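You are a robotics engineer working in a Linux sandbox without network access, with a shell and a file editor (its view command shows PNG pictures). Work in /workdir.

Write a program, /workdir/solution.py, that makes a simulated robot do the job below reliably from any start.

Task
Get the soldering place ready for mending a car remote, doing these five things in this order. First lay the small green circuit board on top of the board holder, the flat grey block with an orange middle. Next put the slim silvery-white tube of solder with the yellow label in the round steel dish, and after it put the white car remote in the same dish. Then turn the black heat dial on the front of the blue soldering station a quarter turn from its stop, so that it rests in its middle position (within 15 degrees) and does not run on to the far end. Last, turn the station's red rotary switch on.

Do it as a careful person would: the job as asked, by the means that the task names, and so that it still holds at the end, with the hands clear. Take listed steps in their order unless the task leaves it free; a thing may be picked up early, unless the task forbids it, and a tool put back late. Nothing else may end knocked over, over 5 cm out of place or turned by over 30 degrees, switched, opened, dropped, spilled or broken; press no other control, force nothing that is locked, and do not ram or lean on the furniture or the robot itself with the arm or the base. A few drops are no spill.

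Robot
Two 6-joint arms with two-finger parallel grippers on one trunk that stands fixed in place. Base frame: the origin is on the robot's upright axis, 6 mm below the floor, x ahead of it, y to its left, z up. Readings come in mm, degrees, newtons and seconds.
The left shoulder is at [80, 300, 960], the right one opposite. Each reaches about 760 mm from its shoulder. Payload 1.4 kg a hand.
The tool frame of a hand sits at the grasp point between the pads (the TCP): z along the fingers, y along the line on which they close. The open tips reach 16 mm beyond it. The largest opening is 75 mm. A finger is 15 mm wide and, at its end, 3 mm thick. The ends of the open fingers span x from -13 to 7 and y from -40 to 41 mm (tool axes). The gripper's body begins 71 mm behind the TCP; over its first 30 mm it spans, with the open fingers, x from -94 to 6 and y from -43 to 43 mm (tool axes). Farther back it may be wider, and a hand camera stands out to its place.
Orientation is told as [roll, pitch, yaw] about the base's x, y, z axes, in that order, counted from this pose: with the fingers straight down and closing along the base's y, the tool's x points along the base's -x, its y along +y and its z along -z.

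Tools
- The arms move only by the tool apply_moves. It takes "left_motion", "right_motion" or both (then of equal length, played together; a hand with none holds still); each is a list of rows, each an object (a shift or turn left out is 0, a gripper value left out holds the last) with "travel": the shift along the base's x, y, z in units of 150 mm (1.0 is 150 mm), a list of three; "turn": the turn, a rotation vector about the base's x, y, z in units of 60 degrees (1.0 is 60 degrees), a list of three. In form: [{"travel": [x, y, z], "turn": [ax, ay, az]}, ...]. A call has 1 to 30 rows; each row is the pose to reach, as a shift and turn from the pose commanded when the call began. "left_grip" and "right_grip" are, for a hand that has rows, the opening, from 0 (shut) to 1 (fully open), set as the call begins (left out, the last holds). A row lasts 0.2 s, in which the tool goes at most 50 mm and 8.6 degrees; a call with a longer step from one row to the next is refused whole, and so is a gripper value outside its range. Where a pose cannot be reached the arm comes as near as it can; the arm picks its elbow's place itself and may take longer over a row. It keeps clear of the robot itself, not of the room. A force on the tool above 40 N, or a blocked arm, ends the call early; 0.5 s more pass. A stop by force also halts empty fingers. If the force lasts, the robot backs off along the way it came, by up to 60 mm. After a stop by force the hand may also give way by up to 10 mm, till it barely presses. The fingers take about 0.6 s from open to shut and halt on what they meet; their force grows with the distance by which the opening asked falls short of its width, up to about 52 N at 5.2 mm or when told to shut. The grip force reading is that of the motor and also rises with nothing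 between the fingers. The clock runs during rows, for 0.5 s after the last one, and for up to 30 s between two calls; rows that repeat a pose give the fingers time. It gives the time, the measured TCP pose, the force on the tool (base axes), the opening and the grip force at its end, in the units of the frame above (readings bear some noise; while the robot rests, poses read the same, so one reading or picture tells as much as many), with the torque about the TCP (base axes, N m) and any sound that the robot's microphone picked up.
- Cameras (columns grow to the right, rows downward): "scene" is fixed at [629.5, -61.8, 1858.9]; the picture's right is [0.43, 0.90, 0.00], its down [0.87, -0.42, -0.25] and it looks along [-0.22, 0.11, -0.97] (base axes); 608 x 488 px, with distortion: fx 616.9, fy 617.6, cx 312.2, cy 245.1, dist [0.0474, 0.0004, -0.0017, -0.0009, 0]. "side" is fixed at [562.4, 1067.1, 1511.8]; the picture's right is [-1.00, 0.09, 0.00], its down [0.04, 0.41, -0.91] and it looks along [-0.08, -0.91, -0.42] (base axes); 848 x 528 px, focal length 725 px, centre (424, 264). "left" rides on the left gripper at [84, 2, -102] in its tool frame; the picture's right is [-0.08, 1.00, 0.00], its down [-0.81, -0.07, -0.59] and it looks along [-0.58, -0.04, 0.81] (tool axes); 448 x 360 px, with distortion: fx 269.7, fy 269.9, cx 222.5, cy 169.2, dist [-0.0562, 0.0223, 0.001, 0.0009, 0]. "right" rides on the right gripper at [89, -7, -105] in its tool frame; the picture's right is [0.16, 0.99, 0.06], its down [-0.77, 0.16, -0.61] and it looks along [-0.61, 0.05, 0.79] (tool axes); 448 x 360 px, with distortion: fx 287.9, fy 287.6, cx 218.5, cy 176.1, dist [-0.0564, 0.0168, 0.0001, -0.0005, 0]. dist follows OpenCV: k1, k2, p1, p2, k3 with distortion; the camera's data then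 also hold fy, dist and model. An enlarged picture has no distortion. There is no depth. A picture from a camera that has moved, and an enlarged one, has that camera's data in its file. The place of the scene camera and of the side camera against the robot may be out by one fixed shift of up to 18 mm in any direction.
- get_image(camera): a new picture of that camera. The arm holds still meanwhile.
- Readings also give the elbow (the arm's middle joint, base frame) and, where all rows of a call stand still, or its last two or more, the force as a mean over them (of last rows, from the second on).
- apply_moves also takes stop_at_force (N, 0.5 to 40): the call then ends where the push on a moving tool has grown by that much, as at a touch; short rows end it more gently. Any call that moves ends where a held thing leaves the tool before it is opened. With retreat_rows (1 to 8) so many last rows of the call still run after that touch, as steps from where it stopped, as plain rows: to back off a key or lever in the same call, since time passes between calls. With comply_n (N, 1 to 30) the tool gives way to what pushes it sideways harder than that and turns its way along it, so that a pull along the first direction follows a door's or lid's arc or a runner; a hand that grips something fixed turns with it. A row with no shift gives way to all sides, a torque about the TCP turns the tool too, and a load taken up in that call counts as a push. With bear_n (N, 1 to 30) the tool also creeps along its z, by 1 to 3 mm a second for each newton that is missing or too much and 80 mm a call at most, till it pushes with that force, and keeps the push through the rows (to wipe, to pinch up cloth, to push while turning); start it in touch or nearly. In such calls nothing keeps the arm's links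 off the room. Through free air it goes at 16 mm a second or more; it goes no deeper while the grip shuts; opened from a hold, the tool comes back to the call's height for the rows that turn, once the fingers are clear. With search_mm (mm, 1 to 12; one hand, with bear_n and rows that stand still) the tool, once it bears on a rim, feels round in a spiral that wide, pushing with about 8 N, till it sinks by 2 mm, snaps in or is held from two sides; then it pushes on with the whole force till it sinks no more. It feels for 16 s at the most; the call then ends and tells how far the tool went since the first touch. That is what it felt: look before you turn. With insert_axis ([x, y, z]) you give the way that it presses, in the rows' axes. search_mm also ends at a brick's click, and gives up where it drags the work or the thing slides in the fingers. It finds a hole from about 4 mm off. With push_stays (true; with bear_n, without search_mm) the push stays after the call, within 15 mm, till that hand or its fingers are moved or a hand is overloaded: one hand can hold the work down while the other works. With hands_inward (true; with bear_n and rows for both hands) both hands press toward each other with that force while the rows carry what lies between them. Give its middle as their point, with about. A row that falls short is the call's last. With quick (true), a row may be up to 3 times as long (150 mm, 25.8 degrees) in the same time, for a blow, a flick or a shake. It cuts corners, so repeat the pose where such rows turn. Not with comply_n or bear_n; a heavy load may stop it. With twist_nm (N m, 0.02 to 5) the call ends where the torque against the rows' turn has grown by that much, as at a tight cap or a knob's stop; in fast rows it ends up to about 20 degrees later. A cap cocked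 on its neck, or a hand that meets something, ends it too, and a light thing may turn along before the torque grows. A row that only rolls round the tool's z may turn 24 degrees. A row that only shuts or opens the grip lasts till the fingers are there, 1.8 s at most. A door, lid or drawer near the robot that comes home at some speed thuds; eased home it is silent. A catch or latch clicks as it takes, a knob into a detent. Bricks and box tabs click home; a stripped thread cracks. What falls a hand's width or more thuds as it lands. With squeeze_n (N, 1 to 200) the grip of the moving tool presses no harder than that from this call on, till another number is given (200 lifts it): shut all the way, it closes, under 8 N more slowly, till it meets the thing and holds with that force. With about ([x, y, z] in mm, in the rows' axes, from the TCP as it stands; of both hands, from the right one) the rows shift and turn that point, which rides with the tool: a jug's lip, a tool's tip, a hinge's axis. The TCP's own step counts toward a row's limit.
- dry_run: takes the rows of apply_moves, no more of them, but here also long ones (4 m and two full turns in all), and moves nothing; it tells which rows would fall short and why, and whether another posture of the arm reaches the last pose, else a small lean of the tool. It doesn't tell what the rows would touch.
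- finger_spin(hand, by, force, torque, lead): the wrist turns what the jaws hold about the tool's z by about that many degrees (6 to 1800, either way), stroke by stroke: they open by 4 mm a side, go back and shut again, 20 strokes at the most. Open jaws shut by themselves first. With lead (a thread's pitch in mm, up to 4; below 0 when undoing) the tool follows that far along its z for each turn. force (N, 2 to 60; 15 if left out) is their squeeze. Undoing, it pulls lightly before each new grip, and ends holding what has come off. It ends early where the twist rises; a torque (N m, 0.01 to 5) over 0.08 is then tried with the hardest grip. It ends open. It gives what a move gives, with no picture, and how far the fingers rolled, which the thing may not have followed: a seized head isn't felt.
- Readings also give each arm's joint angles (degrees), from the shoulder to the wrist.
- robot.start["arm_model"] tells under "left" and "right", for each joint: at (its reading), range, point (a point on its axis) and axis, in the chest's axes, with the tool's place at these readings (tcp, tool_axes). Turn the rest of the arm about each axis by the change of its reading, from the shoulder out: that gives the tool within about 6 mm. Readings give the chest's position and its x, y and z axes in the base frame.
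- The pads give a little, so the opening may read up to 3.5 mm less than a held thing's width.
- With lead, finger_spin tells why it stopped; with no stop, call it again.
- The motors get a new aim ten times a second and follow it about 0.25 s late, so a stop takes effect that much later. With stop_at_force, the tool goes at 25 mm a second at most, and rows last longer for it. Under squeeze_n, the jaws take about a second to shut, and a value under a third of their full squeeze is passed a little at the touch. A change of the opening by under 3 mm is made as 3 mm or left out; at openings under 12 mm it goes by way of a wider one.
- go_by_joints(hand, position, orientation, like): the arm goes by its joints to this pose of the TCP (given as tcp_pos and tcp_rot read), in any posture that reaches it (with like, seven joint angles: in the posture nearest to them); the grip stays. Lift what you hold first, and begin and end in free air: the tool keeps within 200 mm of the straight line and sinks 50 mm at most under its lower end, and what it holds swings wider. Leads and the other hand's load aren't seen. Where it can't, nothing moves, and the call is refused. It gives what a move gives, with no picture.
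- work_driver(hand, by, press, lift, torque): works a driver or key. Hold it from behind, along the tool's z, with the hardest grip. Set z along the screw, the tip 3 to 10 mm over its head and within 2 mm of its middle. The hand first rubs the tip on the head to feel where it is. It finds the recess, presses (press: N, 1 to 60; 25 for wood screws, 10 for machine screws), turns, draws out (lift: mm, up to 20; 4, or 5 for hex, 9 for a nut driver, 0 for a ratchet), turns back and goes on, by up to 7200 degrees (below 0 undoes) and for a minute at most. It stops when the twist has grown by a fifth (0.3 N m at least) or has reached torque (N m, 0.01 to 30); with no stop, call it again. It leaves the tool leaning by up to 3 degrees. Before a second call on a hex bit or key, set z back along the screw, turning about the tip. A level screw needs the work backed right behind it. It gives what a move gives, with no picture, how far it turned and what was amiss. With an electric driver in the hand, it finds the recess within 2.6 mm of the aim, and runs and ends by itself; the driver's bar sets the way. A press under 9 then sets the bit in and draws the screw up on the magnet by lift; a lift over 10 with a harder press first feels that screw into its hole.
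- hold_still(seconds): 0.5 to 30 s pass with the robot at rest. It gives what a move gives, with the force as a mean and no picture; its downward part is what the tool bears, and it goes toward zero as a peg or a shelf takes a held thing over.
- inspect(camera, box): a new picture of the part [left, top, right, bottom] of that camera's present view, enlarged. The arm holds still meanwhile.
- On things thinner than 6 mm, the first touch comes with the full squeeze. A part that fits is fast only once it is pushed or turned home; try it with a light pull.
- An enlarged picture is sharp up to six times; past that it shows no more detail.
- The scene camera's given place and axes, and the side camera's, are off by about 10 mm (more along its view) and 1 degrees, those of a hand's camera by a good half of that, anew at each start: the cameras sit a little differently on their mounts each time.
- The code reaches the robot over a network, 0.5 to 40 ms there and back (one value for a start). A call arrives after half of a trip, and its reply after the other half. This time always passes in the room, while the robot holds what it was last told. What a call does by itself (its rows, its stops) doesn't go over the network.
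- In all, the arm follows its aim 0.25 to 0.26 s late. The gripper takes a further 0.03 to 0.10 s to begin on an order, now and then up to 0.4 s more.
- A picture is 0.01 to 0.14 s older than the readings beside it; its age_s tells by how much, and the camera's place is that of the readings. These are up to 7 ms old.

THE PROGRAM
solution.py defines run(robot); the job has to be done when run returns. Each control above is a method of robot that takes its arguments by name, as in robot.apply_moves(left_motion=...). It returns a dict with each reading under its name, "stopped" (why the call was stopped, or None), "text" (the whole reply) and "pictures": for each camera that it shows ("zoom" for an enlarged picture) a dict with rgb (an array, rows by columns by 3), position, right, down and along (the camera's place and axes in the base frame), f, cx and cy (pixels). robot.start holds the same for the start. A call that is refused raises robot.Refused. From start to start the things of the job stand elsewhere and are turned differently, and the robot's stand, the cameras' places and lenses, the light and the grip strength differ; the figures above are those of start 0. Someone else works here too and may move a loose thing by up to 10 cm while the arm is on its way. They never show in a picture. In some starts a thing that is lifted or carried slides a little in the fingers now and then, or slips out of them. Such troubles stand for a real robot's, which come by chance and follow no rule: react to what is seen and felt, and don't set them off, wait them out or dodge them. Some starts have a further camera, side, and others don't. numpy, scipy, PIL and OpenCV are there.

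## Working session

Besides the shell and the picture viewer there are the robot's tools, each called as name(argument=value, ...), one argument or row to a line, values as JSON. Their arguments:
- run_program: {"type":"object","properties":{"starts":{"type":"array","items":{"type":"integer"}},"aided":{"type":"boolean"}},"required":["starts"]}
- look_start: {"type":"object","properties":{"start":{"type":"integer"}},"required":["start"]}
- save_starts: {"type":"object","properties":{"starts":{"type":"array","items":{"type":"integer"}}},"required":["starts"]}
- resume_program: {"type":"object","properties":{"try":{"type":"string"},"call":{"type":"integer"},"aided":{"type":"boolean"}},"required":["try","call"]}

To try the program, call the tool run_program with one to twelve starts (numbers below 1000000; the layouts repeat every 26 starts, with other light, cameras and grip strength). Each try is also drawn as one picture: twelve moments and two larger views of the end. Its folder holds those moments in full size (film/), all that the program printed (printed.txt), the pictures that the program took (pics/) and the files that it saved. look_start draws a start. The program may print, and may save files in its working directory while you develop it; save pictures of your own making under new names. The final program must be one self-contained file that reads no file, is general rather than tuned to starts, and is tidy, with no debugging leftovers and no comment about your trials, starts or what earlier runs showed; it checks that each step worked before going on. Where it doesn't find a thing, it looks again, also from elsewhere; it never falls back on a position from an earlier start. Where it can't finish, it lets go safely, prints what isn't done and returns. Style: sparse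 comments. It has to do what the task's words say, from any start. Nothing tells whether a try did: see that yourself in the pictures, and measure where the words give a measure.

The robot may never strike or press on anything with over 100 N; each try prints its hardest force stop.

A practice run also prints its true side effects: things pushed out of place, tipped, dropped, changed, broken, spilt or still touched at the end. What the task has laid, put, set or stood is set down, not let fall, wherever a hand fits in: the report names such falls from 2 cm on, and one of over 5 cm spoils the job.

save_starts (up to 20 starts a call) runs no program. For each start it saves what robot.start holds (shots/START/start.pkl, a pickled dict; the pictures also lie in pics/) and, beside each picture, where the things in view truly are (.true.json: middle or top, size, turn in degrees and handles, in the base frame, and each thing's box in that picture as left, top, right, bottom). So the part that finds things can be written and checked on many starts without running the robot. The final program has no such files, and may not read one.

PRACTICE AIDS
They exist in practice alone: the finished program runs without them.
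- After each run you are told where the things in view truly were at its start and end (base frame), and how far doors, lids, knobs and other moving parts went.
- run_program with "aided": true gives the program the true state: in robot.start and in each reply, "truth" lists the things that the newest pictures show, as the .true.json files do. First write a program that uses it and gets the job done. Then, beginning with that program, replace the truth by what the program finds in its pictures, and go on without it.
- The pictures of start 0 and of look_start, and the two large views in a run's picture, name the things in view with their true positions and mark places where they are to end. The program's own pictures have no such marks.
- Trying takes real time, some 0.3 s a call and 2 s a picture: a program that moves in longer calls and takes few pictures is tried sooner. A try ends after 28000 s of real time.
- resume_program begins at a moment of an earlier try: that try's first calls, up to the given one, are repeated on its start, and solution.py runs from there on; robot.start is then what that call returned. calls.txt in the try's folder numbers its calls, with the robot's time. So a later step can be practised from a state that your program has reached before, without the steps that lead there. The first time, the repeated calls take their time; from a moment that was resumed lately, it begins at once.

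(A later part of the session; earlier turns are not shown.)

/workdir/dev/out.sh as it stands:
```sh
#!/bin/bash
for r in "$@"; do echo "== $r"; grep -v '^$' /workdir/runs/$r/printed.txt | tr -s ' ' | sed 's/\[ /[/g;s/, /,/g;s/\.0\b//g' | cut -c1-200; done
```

```bash
cd /workdir; dev/out.sh 013_start9 013_start15 013_start11
```

```text
== 013_start9
scene [1.8 -4.6 -28.7 -0.1 -0.3 -1.6 -1.5] 2
checkpoint 0 39
plan circuit board right cost 6 z [0.41 0. -0.91] None
 confirm circuit board 0.93 [0.2 1.6 0. ] 0.1
 shut 24.8 [0.1 0.5 0.1]
 carry cost 3
 confirm board holder 0.98 [1.3 -1.6 0. ] -0.3
 set down [0.2 1.5 -1.4] 24.8
 fit circuit board 0.96 [564.43 -326.65 912.46] 160.32 [44. 26.] [-1. -1.6 -11.5]
 fit circuit board 0.95 [563.58 -324.7 917.46] -20.24 [44. 26.] [-0.8 1.9 5. ]
checkpoint 1 64
plan solder tube left cost 55 z [0.74 0.18 -0.64] None
 confirm solder tube 0.93 [0.9 -4.7 0. ] -0.3
 shut 15.2 [1.7 -0.7 2. ]
 carry cost 31
 confirm steel dish 0.8 [6.1 -12.7 0. ] 0
 fit steel dish 0.8 [648.92 57.18 898.46] 0 [150. 150.] [6.1 -12.7 0. ]
 carry cost 30
 match left False [0.82 0.79 2034. ] None
 confirm steel dish 0.84 [-3.8 0.3 0. ] 0
 set down [3.4 1. 7.8] 15.2
 travel lift 12 clear 42
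 fit steel dish 0.97 [645.55 67.64 898.46] 0 [150. 150.] [-0.8 11.2 0. ]
 fit solder tube 1 [648.99 84.5 912.46] 114 [80. 16.] [0.9 6.9 0. ]
checkpoint 2 90
plan car remote left cost 54 z [-0.74 0.07 -0.67] None
 confirm car remote 0.55 [-43.7 32.6 0. ] 65.9
plan car remote left cost 54 z [-0.74 0.07 -0.67] None
 confirm car remote 0.54 [-43.2 33. 0. ] 62.1
 shut 31.4 [-0.3 0.1 -1.3]
 carry cost 38
 confirm steel dish 0.87 [4.7 -8.9 0. ] 0
 fit steel dish 0.88 [650.03 58.88 898.46] 0 [150. 150.] [4.5 -8.8 0. ]
 carry cost 37
 strayed [-0.2 -0.18 -1.98 0.93 -0.49 -0.43]
 confirm steel dish 0.84 [4.1 -0.4 0. ] 0
 set down [0.3 -1.6 4.5] 31.1
 travel lift 10 clear 36
 fit steel dish 0.97 [645.83 67.5 898.46] 0 [150. 150.] [-5.8 7.7 0. ]
checkpoint 3 127
room 305 [-19. 33. 0.] [-79. -14. -0.]
shift steel dish [-19. 33. 0.] cost 9
 confirm steel dish 0.94 [0.2 -2.4 0. ] 0
 shut 5.9 [3.8 -2.1 1.3]
 shifted [4.8 -6.6 0.4] 5.9
 fit steel dish 0.97 [621.77 86.97 898.46] 0 [150. 150.] [-5. -11.9 0. ]
 displaced [-24. 19.] [0. 0.] yaw -3
room 306 [0. 0. 0.] [-79. -14. -0.]
 stroke right red switch ends 72 [(5,22),(5,22),(5,22),(5,22)]
 travel lift 12 clear 17
 truth [(0,[791,28,921],-2),(0,[789,-30,921],-2)]
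 station moved by [-1. 1.2 1.6 -0. -8.2 -0.6] [0.2 0.9]
 truth [(0,[791,28,921],-2),(0,[789,-30,921],-2)]
 station moved by [1.5 -3.1 -1.6 0.2 1.6 -1.8] [0.23 0.88]
 pinched 0 [-1.2 11.3 14.7]
 truth [(0,[792,28,921],-2),(0.2,[790,-30,921],-2)]
 station moved by [-0.8 3.5 2.6 0.2 1.9 -0.6] [0.22 0.9 ]
 travel lift 15 clear 26
 displaced [-24. 19.] [0. -0.] yaw -3
room 304 [0. 0. 0.] [-79. -14. -0.]
 stroke right red switch ends 72 [(5,22),(5,22),(5,22),(5,22)]
 travel lift 12 clear 17
 truth [(0,[792,28,921],-2),(0.2,[790,-30,921],-2)]
 station moved by [-1.5 0.4 1.2 0.2 177.8 -0. ] [0.21 0.9 ]
 truth [(0,[792,28,921],-2),(0.2,[790,-30,921],-2)]
 station moved by [2. -3.4 -0.8 0.1 1.4 -1.9] [0.23 0.88]
 pinched 0 [-1.5 11.6 14.2]
 truth [(0,[792,28,921],-2),(0.1,[790,-30,921],-2)]
 station moved by [-0.7 4. 1.7 -0.1 2.3 -0.3] [0.21 0.9 ]
 travel lift 15 clear 26
 displaced [-24. 19.] [1. 0.] yaw -3
room 297 [0. 0. 0.] [-79. -14. -0.]
 stroke right red switch ends 75 [(5,22),(5,22),(5,22),(5,22)]
 travel lift 12 clear 17
 truth [(0,[792,28,921],-2),(0.1,[790,-30,921],-2)]
 station moved by [0.5 0.2 0.8 -0.2 1.9 0.3] [0.18 0.9 ]
 truth [(0,[792,28,921],-2),(0.1,[790,-30,921],-2)]
 station moved by [-0.3 -2. -0.5 0.5 1.2 -1.3] [0.23 0.88]
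 pinched 0 [-2.8 11.3 14. ]
 truth [(0,[792,28,921],-2),(0.4,[791,-30,921],-2)]
 station moved by [-1. 4.2 1.6 -0.1 2.4 0.1] [0.22 0.9 ]
 travel lift 15 clear 23
 displaced [-24. 19.] [1. 0.] yaw -3
room 294 [0. 0. 0.] [-79. -14. -0.]
 stroke right red switch ends 72 [(5,22),(5,22),(5,22),(5,22)]
 travel lift 12 clear 17
 truth [(0,[792,28,921],-2),(0.4,[791,-30,921],-2)]
 station moved by [-0.9 0.1 1.1 0.5 1.5 -0.5] [0.22 0.9 ]
 truth [(0,[792,28,921],-2),(0.4,[791,-30,921],-2)]
 station moved by [1.8 -2.9 0. -0.1 0.8 -1.6] [0.23 0.88]
 settle [-1. -0.6 -3.9]
 pinched 0 [-2.1 10.8 13.3]
 truth [(0,[792,28,921],-1),(0.1,[791,-30,921],-1)]
 station moved by [-0.9 3.4 1.4 -0.2 2.6 -0.3] [0.21 0.9 ]
 travel lift 15 clear 26
 displaced [-24. 20.] [1. 0.] yaw -3
room 293 [0. 0. 0.] [-79. -14. -0.]
 stroke right red switch ends 72 [(5,22),(5,22),(5,22),(5,22)]
 travel lift 12 clear 17
 truth [(0,[792,28,921],-1),(0.1,[791,-30,921],-1)]
 station moved by [-1.2 0.7 2. 0. 173.9 -0.4] [0.21 0.9 ]
 truth [(0,[792,28,921],-1),(0.1,[791,-30,921],-1)]
 station moved by [2.1 -3.3 -1.3 0.1 1.8 -1.2] [0.23 0.88]
 pinched 0 [-2.1 11.2 13.5]
 truth [(0,[793,28,921],-1),(0.5,[791,-30,921],-1)]
 station moved by [-1.1 3.7 1.8 0.1 2.1 0.2] [0.21 0.9 ]
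 travel lift 15 clear 27
 displaced [-24. 19.] [2. 0.] yaw -2
room 292 [0. 0. 0.] [-79. -14. -0.]
 stroke right red switch ends 72 [(5,22),(5,22),(5,22),(5,22)]
 travel lift 12 clear 17
 truth [(0,[793,28,921],-1),(0.5,[791,-30,921],-1)]
 station moved by [-0. -0.1 0.8 -0.5 3.6 0.7] [0.19 0.9 ]
 truth [(0,[793,28,921],-1),(0.5,[791,-30,921],-1)]
 station moved by [0.6 -3.2 -0.2 0.6 1.9 -1. ] [0.23 0.89]
 pinched 0 [-3.1 11.2 13.4]
 truth [(0,[793,27,921],-1),(0.5,[792,-31,921],-1)]
 station moved by [-1.1 3.8 1.4 0.1 2.6 -0. ] [0.21 0.9 ]
 travel lift 15 clear 23
 displaced [-24. 19.] [2. 0.] yaw -2
room 294 [0. 0. 0.] [-79. -14. -0.]
 stroke right red switch ends 72 [(5,22),(5,22),(5,22),(5,22)]
 travel lift 12 clear 17
 truth [(0,[793,27,921],-1),(0.5,[792,-31,921],-1)]
 station moved by [-0.1 -0.4 0.8 -0.2 2.8 0.2] [0.19 0.91]
 truth [(0,[793,27,921],-1),(0.5,[792,-31,921],-1)]
 station moved by [0.4 -2.3 -0.1 0.7 1.3 -1.5] [0.23 0.89]
 settle [-1.4 0.7 -4. ]
 pinched 0 [-1.3 11.6 14.6]
 truth [(0,[793,27,921],-1),(0.1,[793,-31,921],-1)]
 station moved by [-0.8 3.5 1.4 -0. 2.4 -0.2] [0.21 0.91]
 travel lift 15 clear 22
 displaced [-24. 19.] [3. 0.] yaw -2
room 300 [0. 0. 0.] [-79. -14. -0.]
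 stroke right red switch ends 72 [(5,22),(5,22),(5,22),(5,21)]
 travel lift 12 clear 17
 truth [(0,[793,27,921],-1),(0.1,[793,-31,921],-1)]
 station moved by [-0.3 -0.8 0.5 0.2 1.8 -0.2] [0.2 0.9]
 truth [(0,[793,27,921],-1),(0.1,[793,-31,921],-1)]
 station moved by [0.9 -2.7 0.4 0.2 1.4 -1.8] [0.23 0.89]
 pinched 0 [-2.2 11.1 13.7]
 truth [(0,[793,27,921],-1),(0.5,[793,-31,921],-1)]
 station moved by [-1.3 3.8 1.5 0.1 1.8 -0.2] [0.21 0.9 ]
 travel lift 15 clear 25
 displaced [-24. 19.] [3. 0.] yaw -2
room 292 [0. 0. 0.] [-79. -14. -0.]
 stroke right red switch ends 75 [(5,22),(5,22),(5,22),(5,21)]
 travel lift 12 clear 17
 truth [(0,[793,27,921],-1),(0.5,[793,-31,921],-1)]
 station moved by [-0.3 -0.2 0.8 0.2 1.1 -0.6] [0.2 0.9]
 truth [(0,[793,27,921],-1),(0.5,[793,-31,921],-1)]
 station moved by [0.8 -2.7 -0.2 0.4 0.3 -1.6] [0.23 0.89]
 pinched 0 [-2.1 11. 13.5]
 truth [(0,[794,27,921],-1),(0.3,[793,-31,921],-1)]
 station moved by [-0.8 3.7 1.4 -0.4 2.5 -0.4] [0.21 0.91]
 travel lift 15 clear 25
 displaced [-23. 19.] [3. 0.] yaw -2
Gave up: the heat dial does not turn
Not done: the heat dial in its middle position,the red switch on
cpu 95
== 013_start15
 match left False [0.74 0.66 2463. ] None
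 match left True [0.74 0.66 2463. ] None
scene [7.6 7.7 -12.3 -1. 0.3 -0. 6.2] 2
checkpoint 0 39
plan circuit board right cost 6 z [0.41 0. -0.91] None
 confirm circuit board 0.96 [0.4 0.5 0. ] 0.1
 shut 25.1 [0.4 1.2 0.2]
 carry cost 3
 confirm board holder 0.99 [0.7 1.5 0. ] -0.1
 set down [-0.2 -0.6 -1.6] 25.1
 fit circuit board 0.98 [500.66 -266.71 920.19] 53.4 [44. 26.] [-0.5 -3.8 -11.5]
 fit circuit board 0.97 [500.42 -264.82 925.19] 52.99 [44. 26.] [-0.2 1.9 5. ]
checkpoint 1 65
 relay 85 direct 86
plan solder tube left cost 86 z [0.67 0.3 -0.68] None
 strayed [0.24 -2.81 7.1 -3.59 0.51 -0.32]
 confirm solder tube 0.96 [1.7 -1.9 0. ] -0.5
 shut 16 [3.8 -1.1 5.3]
 carry cost 40
 confirm steel dish 0.89 [-3.6 1.1 0. ] 0
 set down [4.8 -1.8 5. ] 15.2
 fit solder tube 1 [562.44 188.7 920.19] 105 [80. 16.] [6.9 -0.4 0. ]
checkpoint 2 91
plan car remote left cost 8 z [0.5 0. -0.87] None
 confirm car remote 0.98 [0.3 -0.4 0. ] 0
 shut 31.5 [-0.6 -1.4 -0.7]
 carry cost 4
 !! 101 stopped in row 7 (left hand): the held thing left the tool; the commanded pose is now the 
 fit car remote 0.96 [491.14 83.48 906.19] 132.51 [65. 34.] [5.3 38.1 0. ]
 relay 339 direct 228
plan car remote left cost 228 z [0.31 0.1 -0.95] None
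 confirm car remote 0.98 [-0.4 -1.6 0. ] -0.1
 settle [-4.9 0.7 -13.9]
 settle [-3.4 3.7 -9.3]
 shut 49.8 [3.1 -13.4 13.7]
 fit steel dish 0.96 [547.01 174.1 906.19] 0 [150. 150.] [-4.1 5. 0. ]
 relay 256 direct 245
plan car remote left cost 245 z [0.31 0.1 -0.95] None
 confirm car remote 0.98 [-0.7 -2.3 0. ] -0
 settle [-2.6 1.3 -7.7]
 shut 32.3 [0.1 -0.4 -0.3]
 carry cost 22
 strayed [0.08 1.84 -2.26 0.88 -0.17 -0.01]
 confirm steel dish 0.96 [-1.3 -1.3 0. ] 0
 settle [0.8 -0.9 -7.3]
 settle [0.8 -0.8 -7.1]
 set down [-0. 2.1 14.5] 32.3
 fit car remote 1 [514.2 149.24 920.19] 123 [65. 34.] [-7.7 -11.9 0. ]
checkpoint 3 146
room 399 [0. 38. 0.] [-98. -17. -0.]
shift steel dish [0. 38. 0.] cost 0
 confirm steel dish 0.87 [-1.5 0.4 0. ] 0
 shut 2.7 [7.8 1. 1.6]
 shifted [-1.1 -5.3 1.1] 3
 fit steel dish 0.98 [534.21 194.14 906.19] 0 [150. 150.] [-11.6 -18.1 0. ]
 displaced [-13. 20.] [0. -0.] yaw -4
room 364 [0. 0. 0.] [-98. -17. -0.]
 stroke left heat dial ends 48 [(-25,15),(-25,16),(-25,16),(-25,16)]
 truth [(0,[814,53,936],-5),(0,[809,-5,936],-5)]
 station moved by [0.3 0.4 2.1 -0.8 -1.1 -5.4] [0.23 0.87]
 truth [(0,[814,53,936],-5),(0,[809,-5,936],-5)]
 station moved by [-1.8 -0.1 -0.1 0.3 -2.2 5.8] [0.26 0.79]
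 pinched 25.8 [1.7 2.2 -0.2]
 !! 171 stopped in row 4 (left hand): the held thing left the tool; the commanded pose is now the 
 worked 0 [83.1 16.4 -0.8] [-0.1 -0.7 0. ]
 truth [(0,[814,53,936],-5),(0,[809,-5,936],-5)]
 station moved by [18.1 3.5 1.5 0.5 -0.3 -4.2] [0.24 0.86]
 displaced [-13. 20.] [0. 0.] yaw -4
room 364 [0. 0. 0.] [-98. -17. -0.]
 stroke left heat dial ends 48 [(-25,15),(-25,16),(-25,16),(-25,16)]
 truth [(0,[814,53,936],-5),(0,[809,-5,936],-5)]
 station moved by [0.4 0.9 1.8 -1. -0.8 -6.1] [0.24 0.87]
 truth [(0,[814,53,936],-5),(0,[809,-5,936],-5)]
 station moved by [-1.5 0.7 -0.5 0.6 -1.8 0. ] [0.25 0.81]
 pinched 26.2 [2. 0.3 0.1]
 !! 195 stopped in row 4 (left hand): the held thing left the tool; the commanded pose is now the 
 worked 0 [81.8 14.3 -4.2] [-0.1 -0.3 0.2]
 truth [(0.1,[814,53,936],-5),(0,[809,-5,936],-5)]
 station moved by [18.3 5.2 1.6 0. 1.4 -4.7] [0.25 0.85]
 displaced [-13. 20.] [0. -0.] yaw -4
room 365 [0. 0. 0.] [-98. -17. -0.]
 stroke left heat dial ends 48 [(-25,15),(-25,16),(-25,16),(-25,16)]
 strayed [-0.02 1.83 -3.09 1.17 -0.33 -0.48]
 truth [(0.1,[814,53,936],-5),(0,[809,-5,936],-5)]
 station moved by [-0.2 1.2 2.9 -0.8 0.3 -3.6] [0.24 0.86]
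 truth [(0.1,[814,53,936],-5),(0,[809,-5,936],-5)]
 station moved by [-1.5 0.8 -0.5 0.3 -2.8 -9.1] [0.25 0.81]
 pinched 25.1 [-0.6 1. -0.4]
 !! 219 stopped in row 3 (left hand): the held thing left the tool; the commanded pose is now the 
 worked 0 [82.7 14.6 -8.7] [0.1 -0.1 -0.1]
 truth [(1,[814,53,936],-5),(0,[809,-5,936],-5)]
 station moved by [16.6 2.5 1.7 0. 0.3 -4.7] [0.23 0.85]
 displaced [-13. 20.] [0. -0.] yaw -4
room 366 [0. 0. 0.] [-98. -17. -0.]
 stroke left heat dial ends 48 [(-25,15),(-25,16),(-25,16),(-25,16)]
 truth [(1,[814,53,936],-5),(0,[809,-5,936],-5)]
 station moved by [0.1 2.6 1.9 -0.9 -2.1 -5.5] [0.24 0.87]
 truth [(1,[814,53,936],-5),(0,[809,-5,936],-5)]
 station moved by [-0.2 3.2 -0.6 0.5 -1.5 0.2] [0.26 0.8 ]
 settle [0.2 -0.3 4.8]
 pinched 25.5 [0.8 0.3 -0.1]
 !! 243 stopped in row 4 (left hand): the held thing left the tool; the commanded pose is now the 
 worked 0 [82.2 14.4 -4.5] [0.2 -0.2 -0.2]
 truth [(1.1,[814,53,936],-5),(0,[809,-5,936],-5)]
 station moved by [17.3 1.9 1.7 0.2 1.3 -5.2] [0.25 0.85]
 displaced [-13. 20.] [0. -0.] yaw -4
room 364 [0. 0. 0.] [-98. -17. -0.]
 stroke left heat dial ends 48 [(-25,15),(-25,16),(-25,16),(-25,16)]
 strayed [-0. 1.21 -1.73 0.22 -0.31 -0.64]
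 truth [(1.1,[814,53,936],-5),(0,[809,-5,936],-5)]
 station moved by [-0.2 1.2 2.2 -0.6 -1.2 -5.1] [0.24 0.87]
 truth [(1.1,[814,53,936],-5),(0,[809,-5,936],-5)]
 station moved by [-1. 0.3 -0.2 0. -2.5 -8.5] [0.26 0.81]
 settle [-1.6 -1.2 -3.9]
 pinched 25.5 [0.3 -1. -1. ]
 !! 269 stopped in row 4 (left hand): the held thing left the tool; the commanded pose is now the 
 worked 0 [81.2 14.4 -9.3] [-0.3 -1.2 -0.4]
 truth [(1.1,[814,53,936],-5),(0,[809,-5,936],-5)]
 station moved by [18.3 2.8 1.6 0. 2.4 -2.4] [0.25 0.85]
 displaced [-13. 20.] [0. -0.] yaw -4
room 365 [0. 0. 0.] [-98. -17. -0.]
 stroke left heat dial ends 48 [(-25,15),(-25,16),(-25,16),(-25,16)]
 truth [(1.1,[814,53,936],-5),(0,[809,-5,936],-5)]
 station moved by [-0.4 0.6 1.9 -0.7 -1.3 -4.5] [0.24 0.86]
 truth [(1.1,[814,53,936],-5),(0,[809,-5,936],-5)]
 station moved by [-1.7 2.6 -0.2 0.4 -3.3 22.8] [0.27 0.77]
 pinched 25.1 [0.8 1.7 -0.1]
 !! 292 stopped in row 3 (left hand): the held thing left the tool; the commanded pose is now the 
 worked 0 [83.9 15.9 -4. ] [-0.2 -0.7 -0. ]
 truth [(0.3,[814,53,936],-5),(0,[809,-5,936],-5)]
 station moved by [17.7 2.3 0.9 0. -1.2 -2.8] [0.25 0.84]
 displaced [-13. 20.] [-0. -0.] yaw -4
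room 363 [0. 0. 0.] [-98. -17. -0.]
 stroke left heat dial ends 47 [(-25,15),(-25,16),(-25,16),(-25,16)]
 strayed [-0.07 2.03 -2.82 0.66 -0.45 -0.31]
 truth [(0.3,[814,53,936],-5),(0,[809,-5,936],-5)]
 station moved by [0.5 1.1 2.1 -0.5 -1. -6.2] [0.24 0.87]
 truth [(0.3,[814,53,936],-5),(0,[809,-5,936],-5)]
 station moved by [-1.8 1.4 0. 0.6 -3.3 -7. ] [0.27 0.79]
 settle [-0.1 -1. 4.9]
 pinched 25.5 [0.7 -0.4 -0.5]
 !! 318 stopped in row 3 (left hand): the held thing left the tool; the commanded pose is now the 
 worked 0 [83.4 14.6 -5.7] [-0.4 -1.5 0.1]
 truth [(0.3,[814,53,936],-5),(0,[809,-5,936],-5)]
 station moved by [16.8 1.6 0.9 -0.1 1.2 -3.5] [0.24 0.85]
 displaced [-13. 20.] [0. -0.] yaw -4
room 364 [0. 0. 0.] [-98. -17. -0.]
 stroke left heat dial ends 48 [(-25,15),(-25,16),(-25,16),(-25,16)]
 strayed [0.18 1.97 -2.13 0.21 -0.17 -0.36]
 truth [(0.3,[814,53,936],-5),(0,[809,-5,936],-5)]
 station moved by [-0.6 2.6 2.1 -1.1 4.7 -11.3] [0.24 0.86]
 truth [(0.3,[814,53,936],-5),(0,[809,-5,936],-5)]
 station moved by [-2.1 0.6 0.1 0.7 -3.2 -5.4] [0.25 0.78]
 pinched 0 [2.5 4.8 12.5]
 truth [(0,[818,52,936],-6),(0,[813,-6,936],-6)]
 station moved by [7. 0.2 1.2 -1.2 1.8 26.7] [0.23 0.9 ]
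 travel lift 10 clear 15
 displaced [-13. 20.] [4. -1.] yaw -4
room 418 [0. 60. 0.] [-97. 26. -0.]
shift steel dish [0. 60. 0.] cost 0
 confirm steel dish 0.96 [0.7 0.2 0. ] 0
 shut 4.6 [0.3 -2.6 1.6]
 shifted [-2.3 -7.9 7.7] 3.8
 fit steel dish 0.98 [533.73 243.61 906.19] 0 [150. 150.] [-0.9 -10.7 0. ]
 displaced [-13. 70.] [4. -1.] yaw -4
Gave up: the heat dial does not turn
Not done: the heat dial in its middle position,the red switch on
shift steel dish [13. -70. 0.] cost 6
 confirm steel dish 0.96 [0.2 -0.5 0. ] 0
 shut 2.7 [-1.4 -4.6 2.5]
 shifted [-1.2 8.1 6.8] 2.7
 fit steel dish 0.98 [550.96 191.2 906.19] 0 [150. 150.] [4. 17.4 0. ]
 displaced [4. 17.] [4. -1.] yaw -4
cpu 87
== 013_start11
 travel lift 14 clear -3
 travel lift 9 clear -54
 travel lift 14 clear -32
scene [10.8 -6.4 10.5 0.5 -1.3 -2.7 -3.4] 2
checkpoint 0 38
plan circuit board right cost 6 z [0.41 0. -0.91] None
 confirm circuit board 0.94 [0.1 -1. 0. ] 0.1
 shut 24.8 [-1.6 0.8 0.6]
 carry cost 3
 confirm board holder 0.96 [1.4 -1.1 0. ] -0.1
 set down [-0.1 -0.2 -0.6] 24.8
 fit circuit board 0.97 [552.16 -354.88 910.64] 6.07 [44. 26.] [2.5 -3.2 -11.5]
 fit circuit board 0.96 [551.06 -352.01 915.64] 6 [44. 26.] [-1.1 2.9 5. ]
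checkpoint 1 65
plan solder tube left cost 31 z [0.31 0.26 -0.91] None
 travel lift 13 clear 18
 confirm solder tube 0.96 [-1.6 -1.3 0. ] -0.7
 shut 15.6 [1.1 -0.4 4.3]
 carry cost 21
 confirm steel dish 0.97 [0.2 0.3 0. ] 0
 set down [0.1 -0.1 3.5] 15.5
 travel lift 18 clear 37
checkpoint 2 87
plan car remote left cost 15 z [0.5 -0.09 -0.86] None
 travel lift 17 clear 18
 confirm car remote 0.95 [0.5 -0.4 0. ] 1.4
 shut 32.1 [2.5 -0.2 -0. ]
 carry cost 7
 confirm steel dish 0.94 [-8.5 -5. 0. ] 0
 set down [0.9 -0.4 -2. ] 32.1
 travel lift 17 clear 36
 fit steel dish 0.94 [555.63 124.03 896.64] 0 [150. 150.] [6.6 4.1 0. ]
checkpoint 3 109
room 227 [-130. 0. 0.] [0. 0. 0.]
shift steel dish [-130. 0. 0.] cost 0
 travel lift 14 clear 17
 confirm steel dish 0.96 [0.3 0.6 0. ] 0
 shut 4.9 [1.5 0.1 -1. ]
 shifted [5.4 -0.5 2.2] 5.1
 fit steel dish 0.92 [432.17 126.07 896.64] 0 [150. 150.] [6.3 1.6 0. ]
 displaced [-123. 2.] [0. 0.] yaw 2
room 51 [0. 0. 0.] [0. 0. 0.]
 stroke left heat dial 9 [(0,34),(0,33),(0,31),(0,28),(0,25),(0,22),(0,19),(0,18),(0,18),(0,18)]
 travel lift 12 clear 12
 truth [(0,[707,137,933],4),(0,[711,79,933],4)]
 station moved by [-3.5 1.4 1.2 0.1 0.6 -1.3] [0.22 0.87]
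 truth [(0,[707,137,933],4),(0,[711,79,933],4)]
 station moved by [3.3 4.5 -3. 0.4 1.5 -1.1] [0.26 0.87]
 pinched 17 [-0.9 1.1 -1.9]
 !! 137 stopped in row 11 (left hand): the held thing left the tool; the commanded pose is now the
 worked 9.9 [-2.2 1.5 -0.3] [-32.7 2.6 12.6]
 !! 139 heard: click
 truth [(89.9,[707,137,933],4),(0,[711,79,933],4)]
 station moved by [0.5 0.9 0.2 0.9 90.2 -1.1] [0.2 0.88]
 travel lift 14 clear 32
 displaced [-123. 2.] [0. -0.] yaw 2
checkpoint 4 149
room 43 [0. 0. 0.] [0. 0. 0.]
 stroke left red switch 43 [(-15,33),(-15,33),(-10,31),(-5,28),(-5,25),(-5,22),(-5,19),(-5,18),(-5,16),(-5,16)]
 travel lift 12 clear 17
 truth [(89.9,[707,137,933],4),(0,[711,79,933],4)]
 station moved by [-4. 2.1 1.9 0.8 90.6 -2. ] [0.19 0.91]
 truth [(89.9,[707,137,933],4),(0,[711,79,933],4)]
 station moved by [2.6 2.3 -2.5 0.8 92.3 -3.3] [0.21 0.88]
 settle [6. 2.4 4.8]
 settle [6. 2.9 6.3]
 pinched 12.4 [-7.1 -1.5 -10.4]
 !! 161 heard: click
 worked 11.6 [-3.2 14. -3. ] [0.7 0.6 3.5]
 truth [(89.9,[707,137,933],4),(89.8,[711,79,933],4)]
 station moved by [1.3 2.7 -1. -0.4 88.2 94.6] [0.22 0.92]
 travel lift 17 clear 33
 displaced [-123. 2.] [0. 0.] yaw 2
checkpoint 5 171
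shift steel dish [123. -2. 0.] cost 0
 confirm steel dish 0.82 [2.8 0.8 0. ] 0
 shut 5.3 [0.8 -0.6 -1.9]
 shifted [-2.4 -2.5 4.4] 4.4
 travel lift 22 clear 39
 fit steel dish 0.92 [547.02 119.85 896.64] 0 [150. 150.] [-10.9 -4.8 0. ]
 displaced [-9. -4.] [0. 0.] yaw 2
cpu 46
```

```bash
cd /workdir && wc -l src/* && cat dev/mk.sh && ls runs | tail -8
```

```text
  323 src/a_core.py
   98 src/b_room.py
  164 src/c_arm.py
  181 src/d_rig.py
   39 src/dev.py
  376 src/e_vision.py
  355 src/f_place.py
  222 src/g_knobs.py
   29 src/h_run.py
 1787 total
#!/bin/bash
# mk.sh [experiment file]: dev build;  mk.sh final: clean build
cd /workdir
cat src/[a-z]_*.py > dev/sol.py
if [ "$1" = final ]; then grep -v '#DEV' dev/sol.py > solution.py; else cat dev/sol.py $1 src/dev.py > solution.py; fi
python3 -m py_compile solution.py; rm -rf __pycache__
011_start9
012_start11
012_start15
012_start22
012_start9
013_start11
013_start15
013_start9
```

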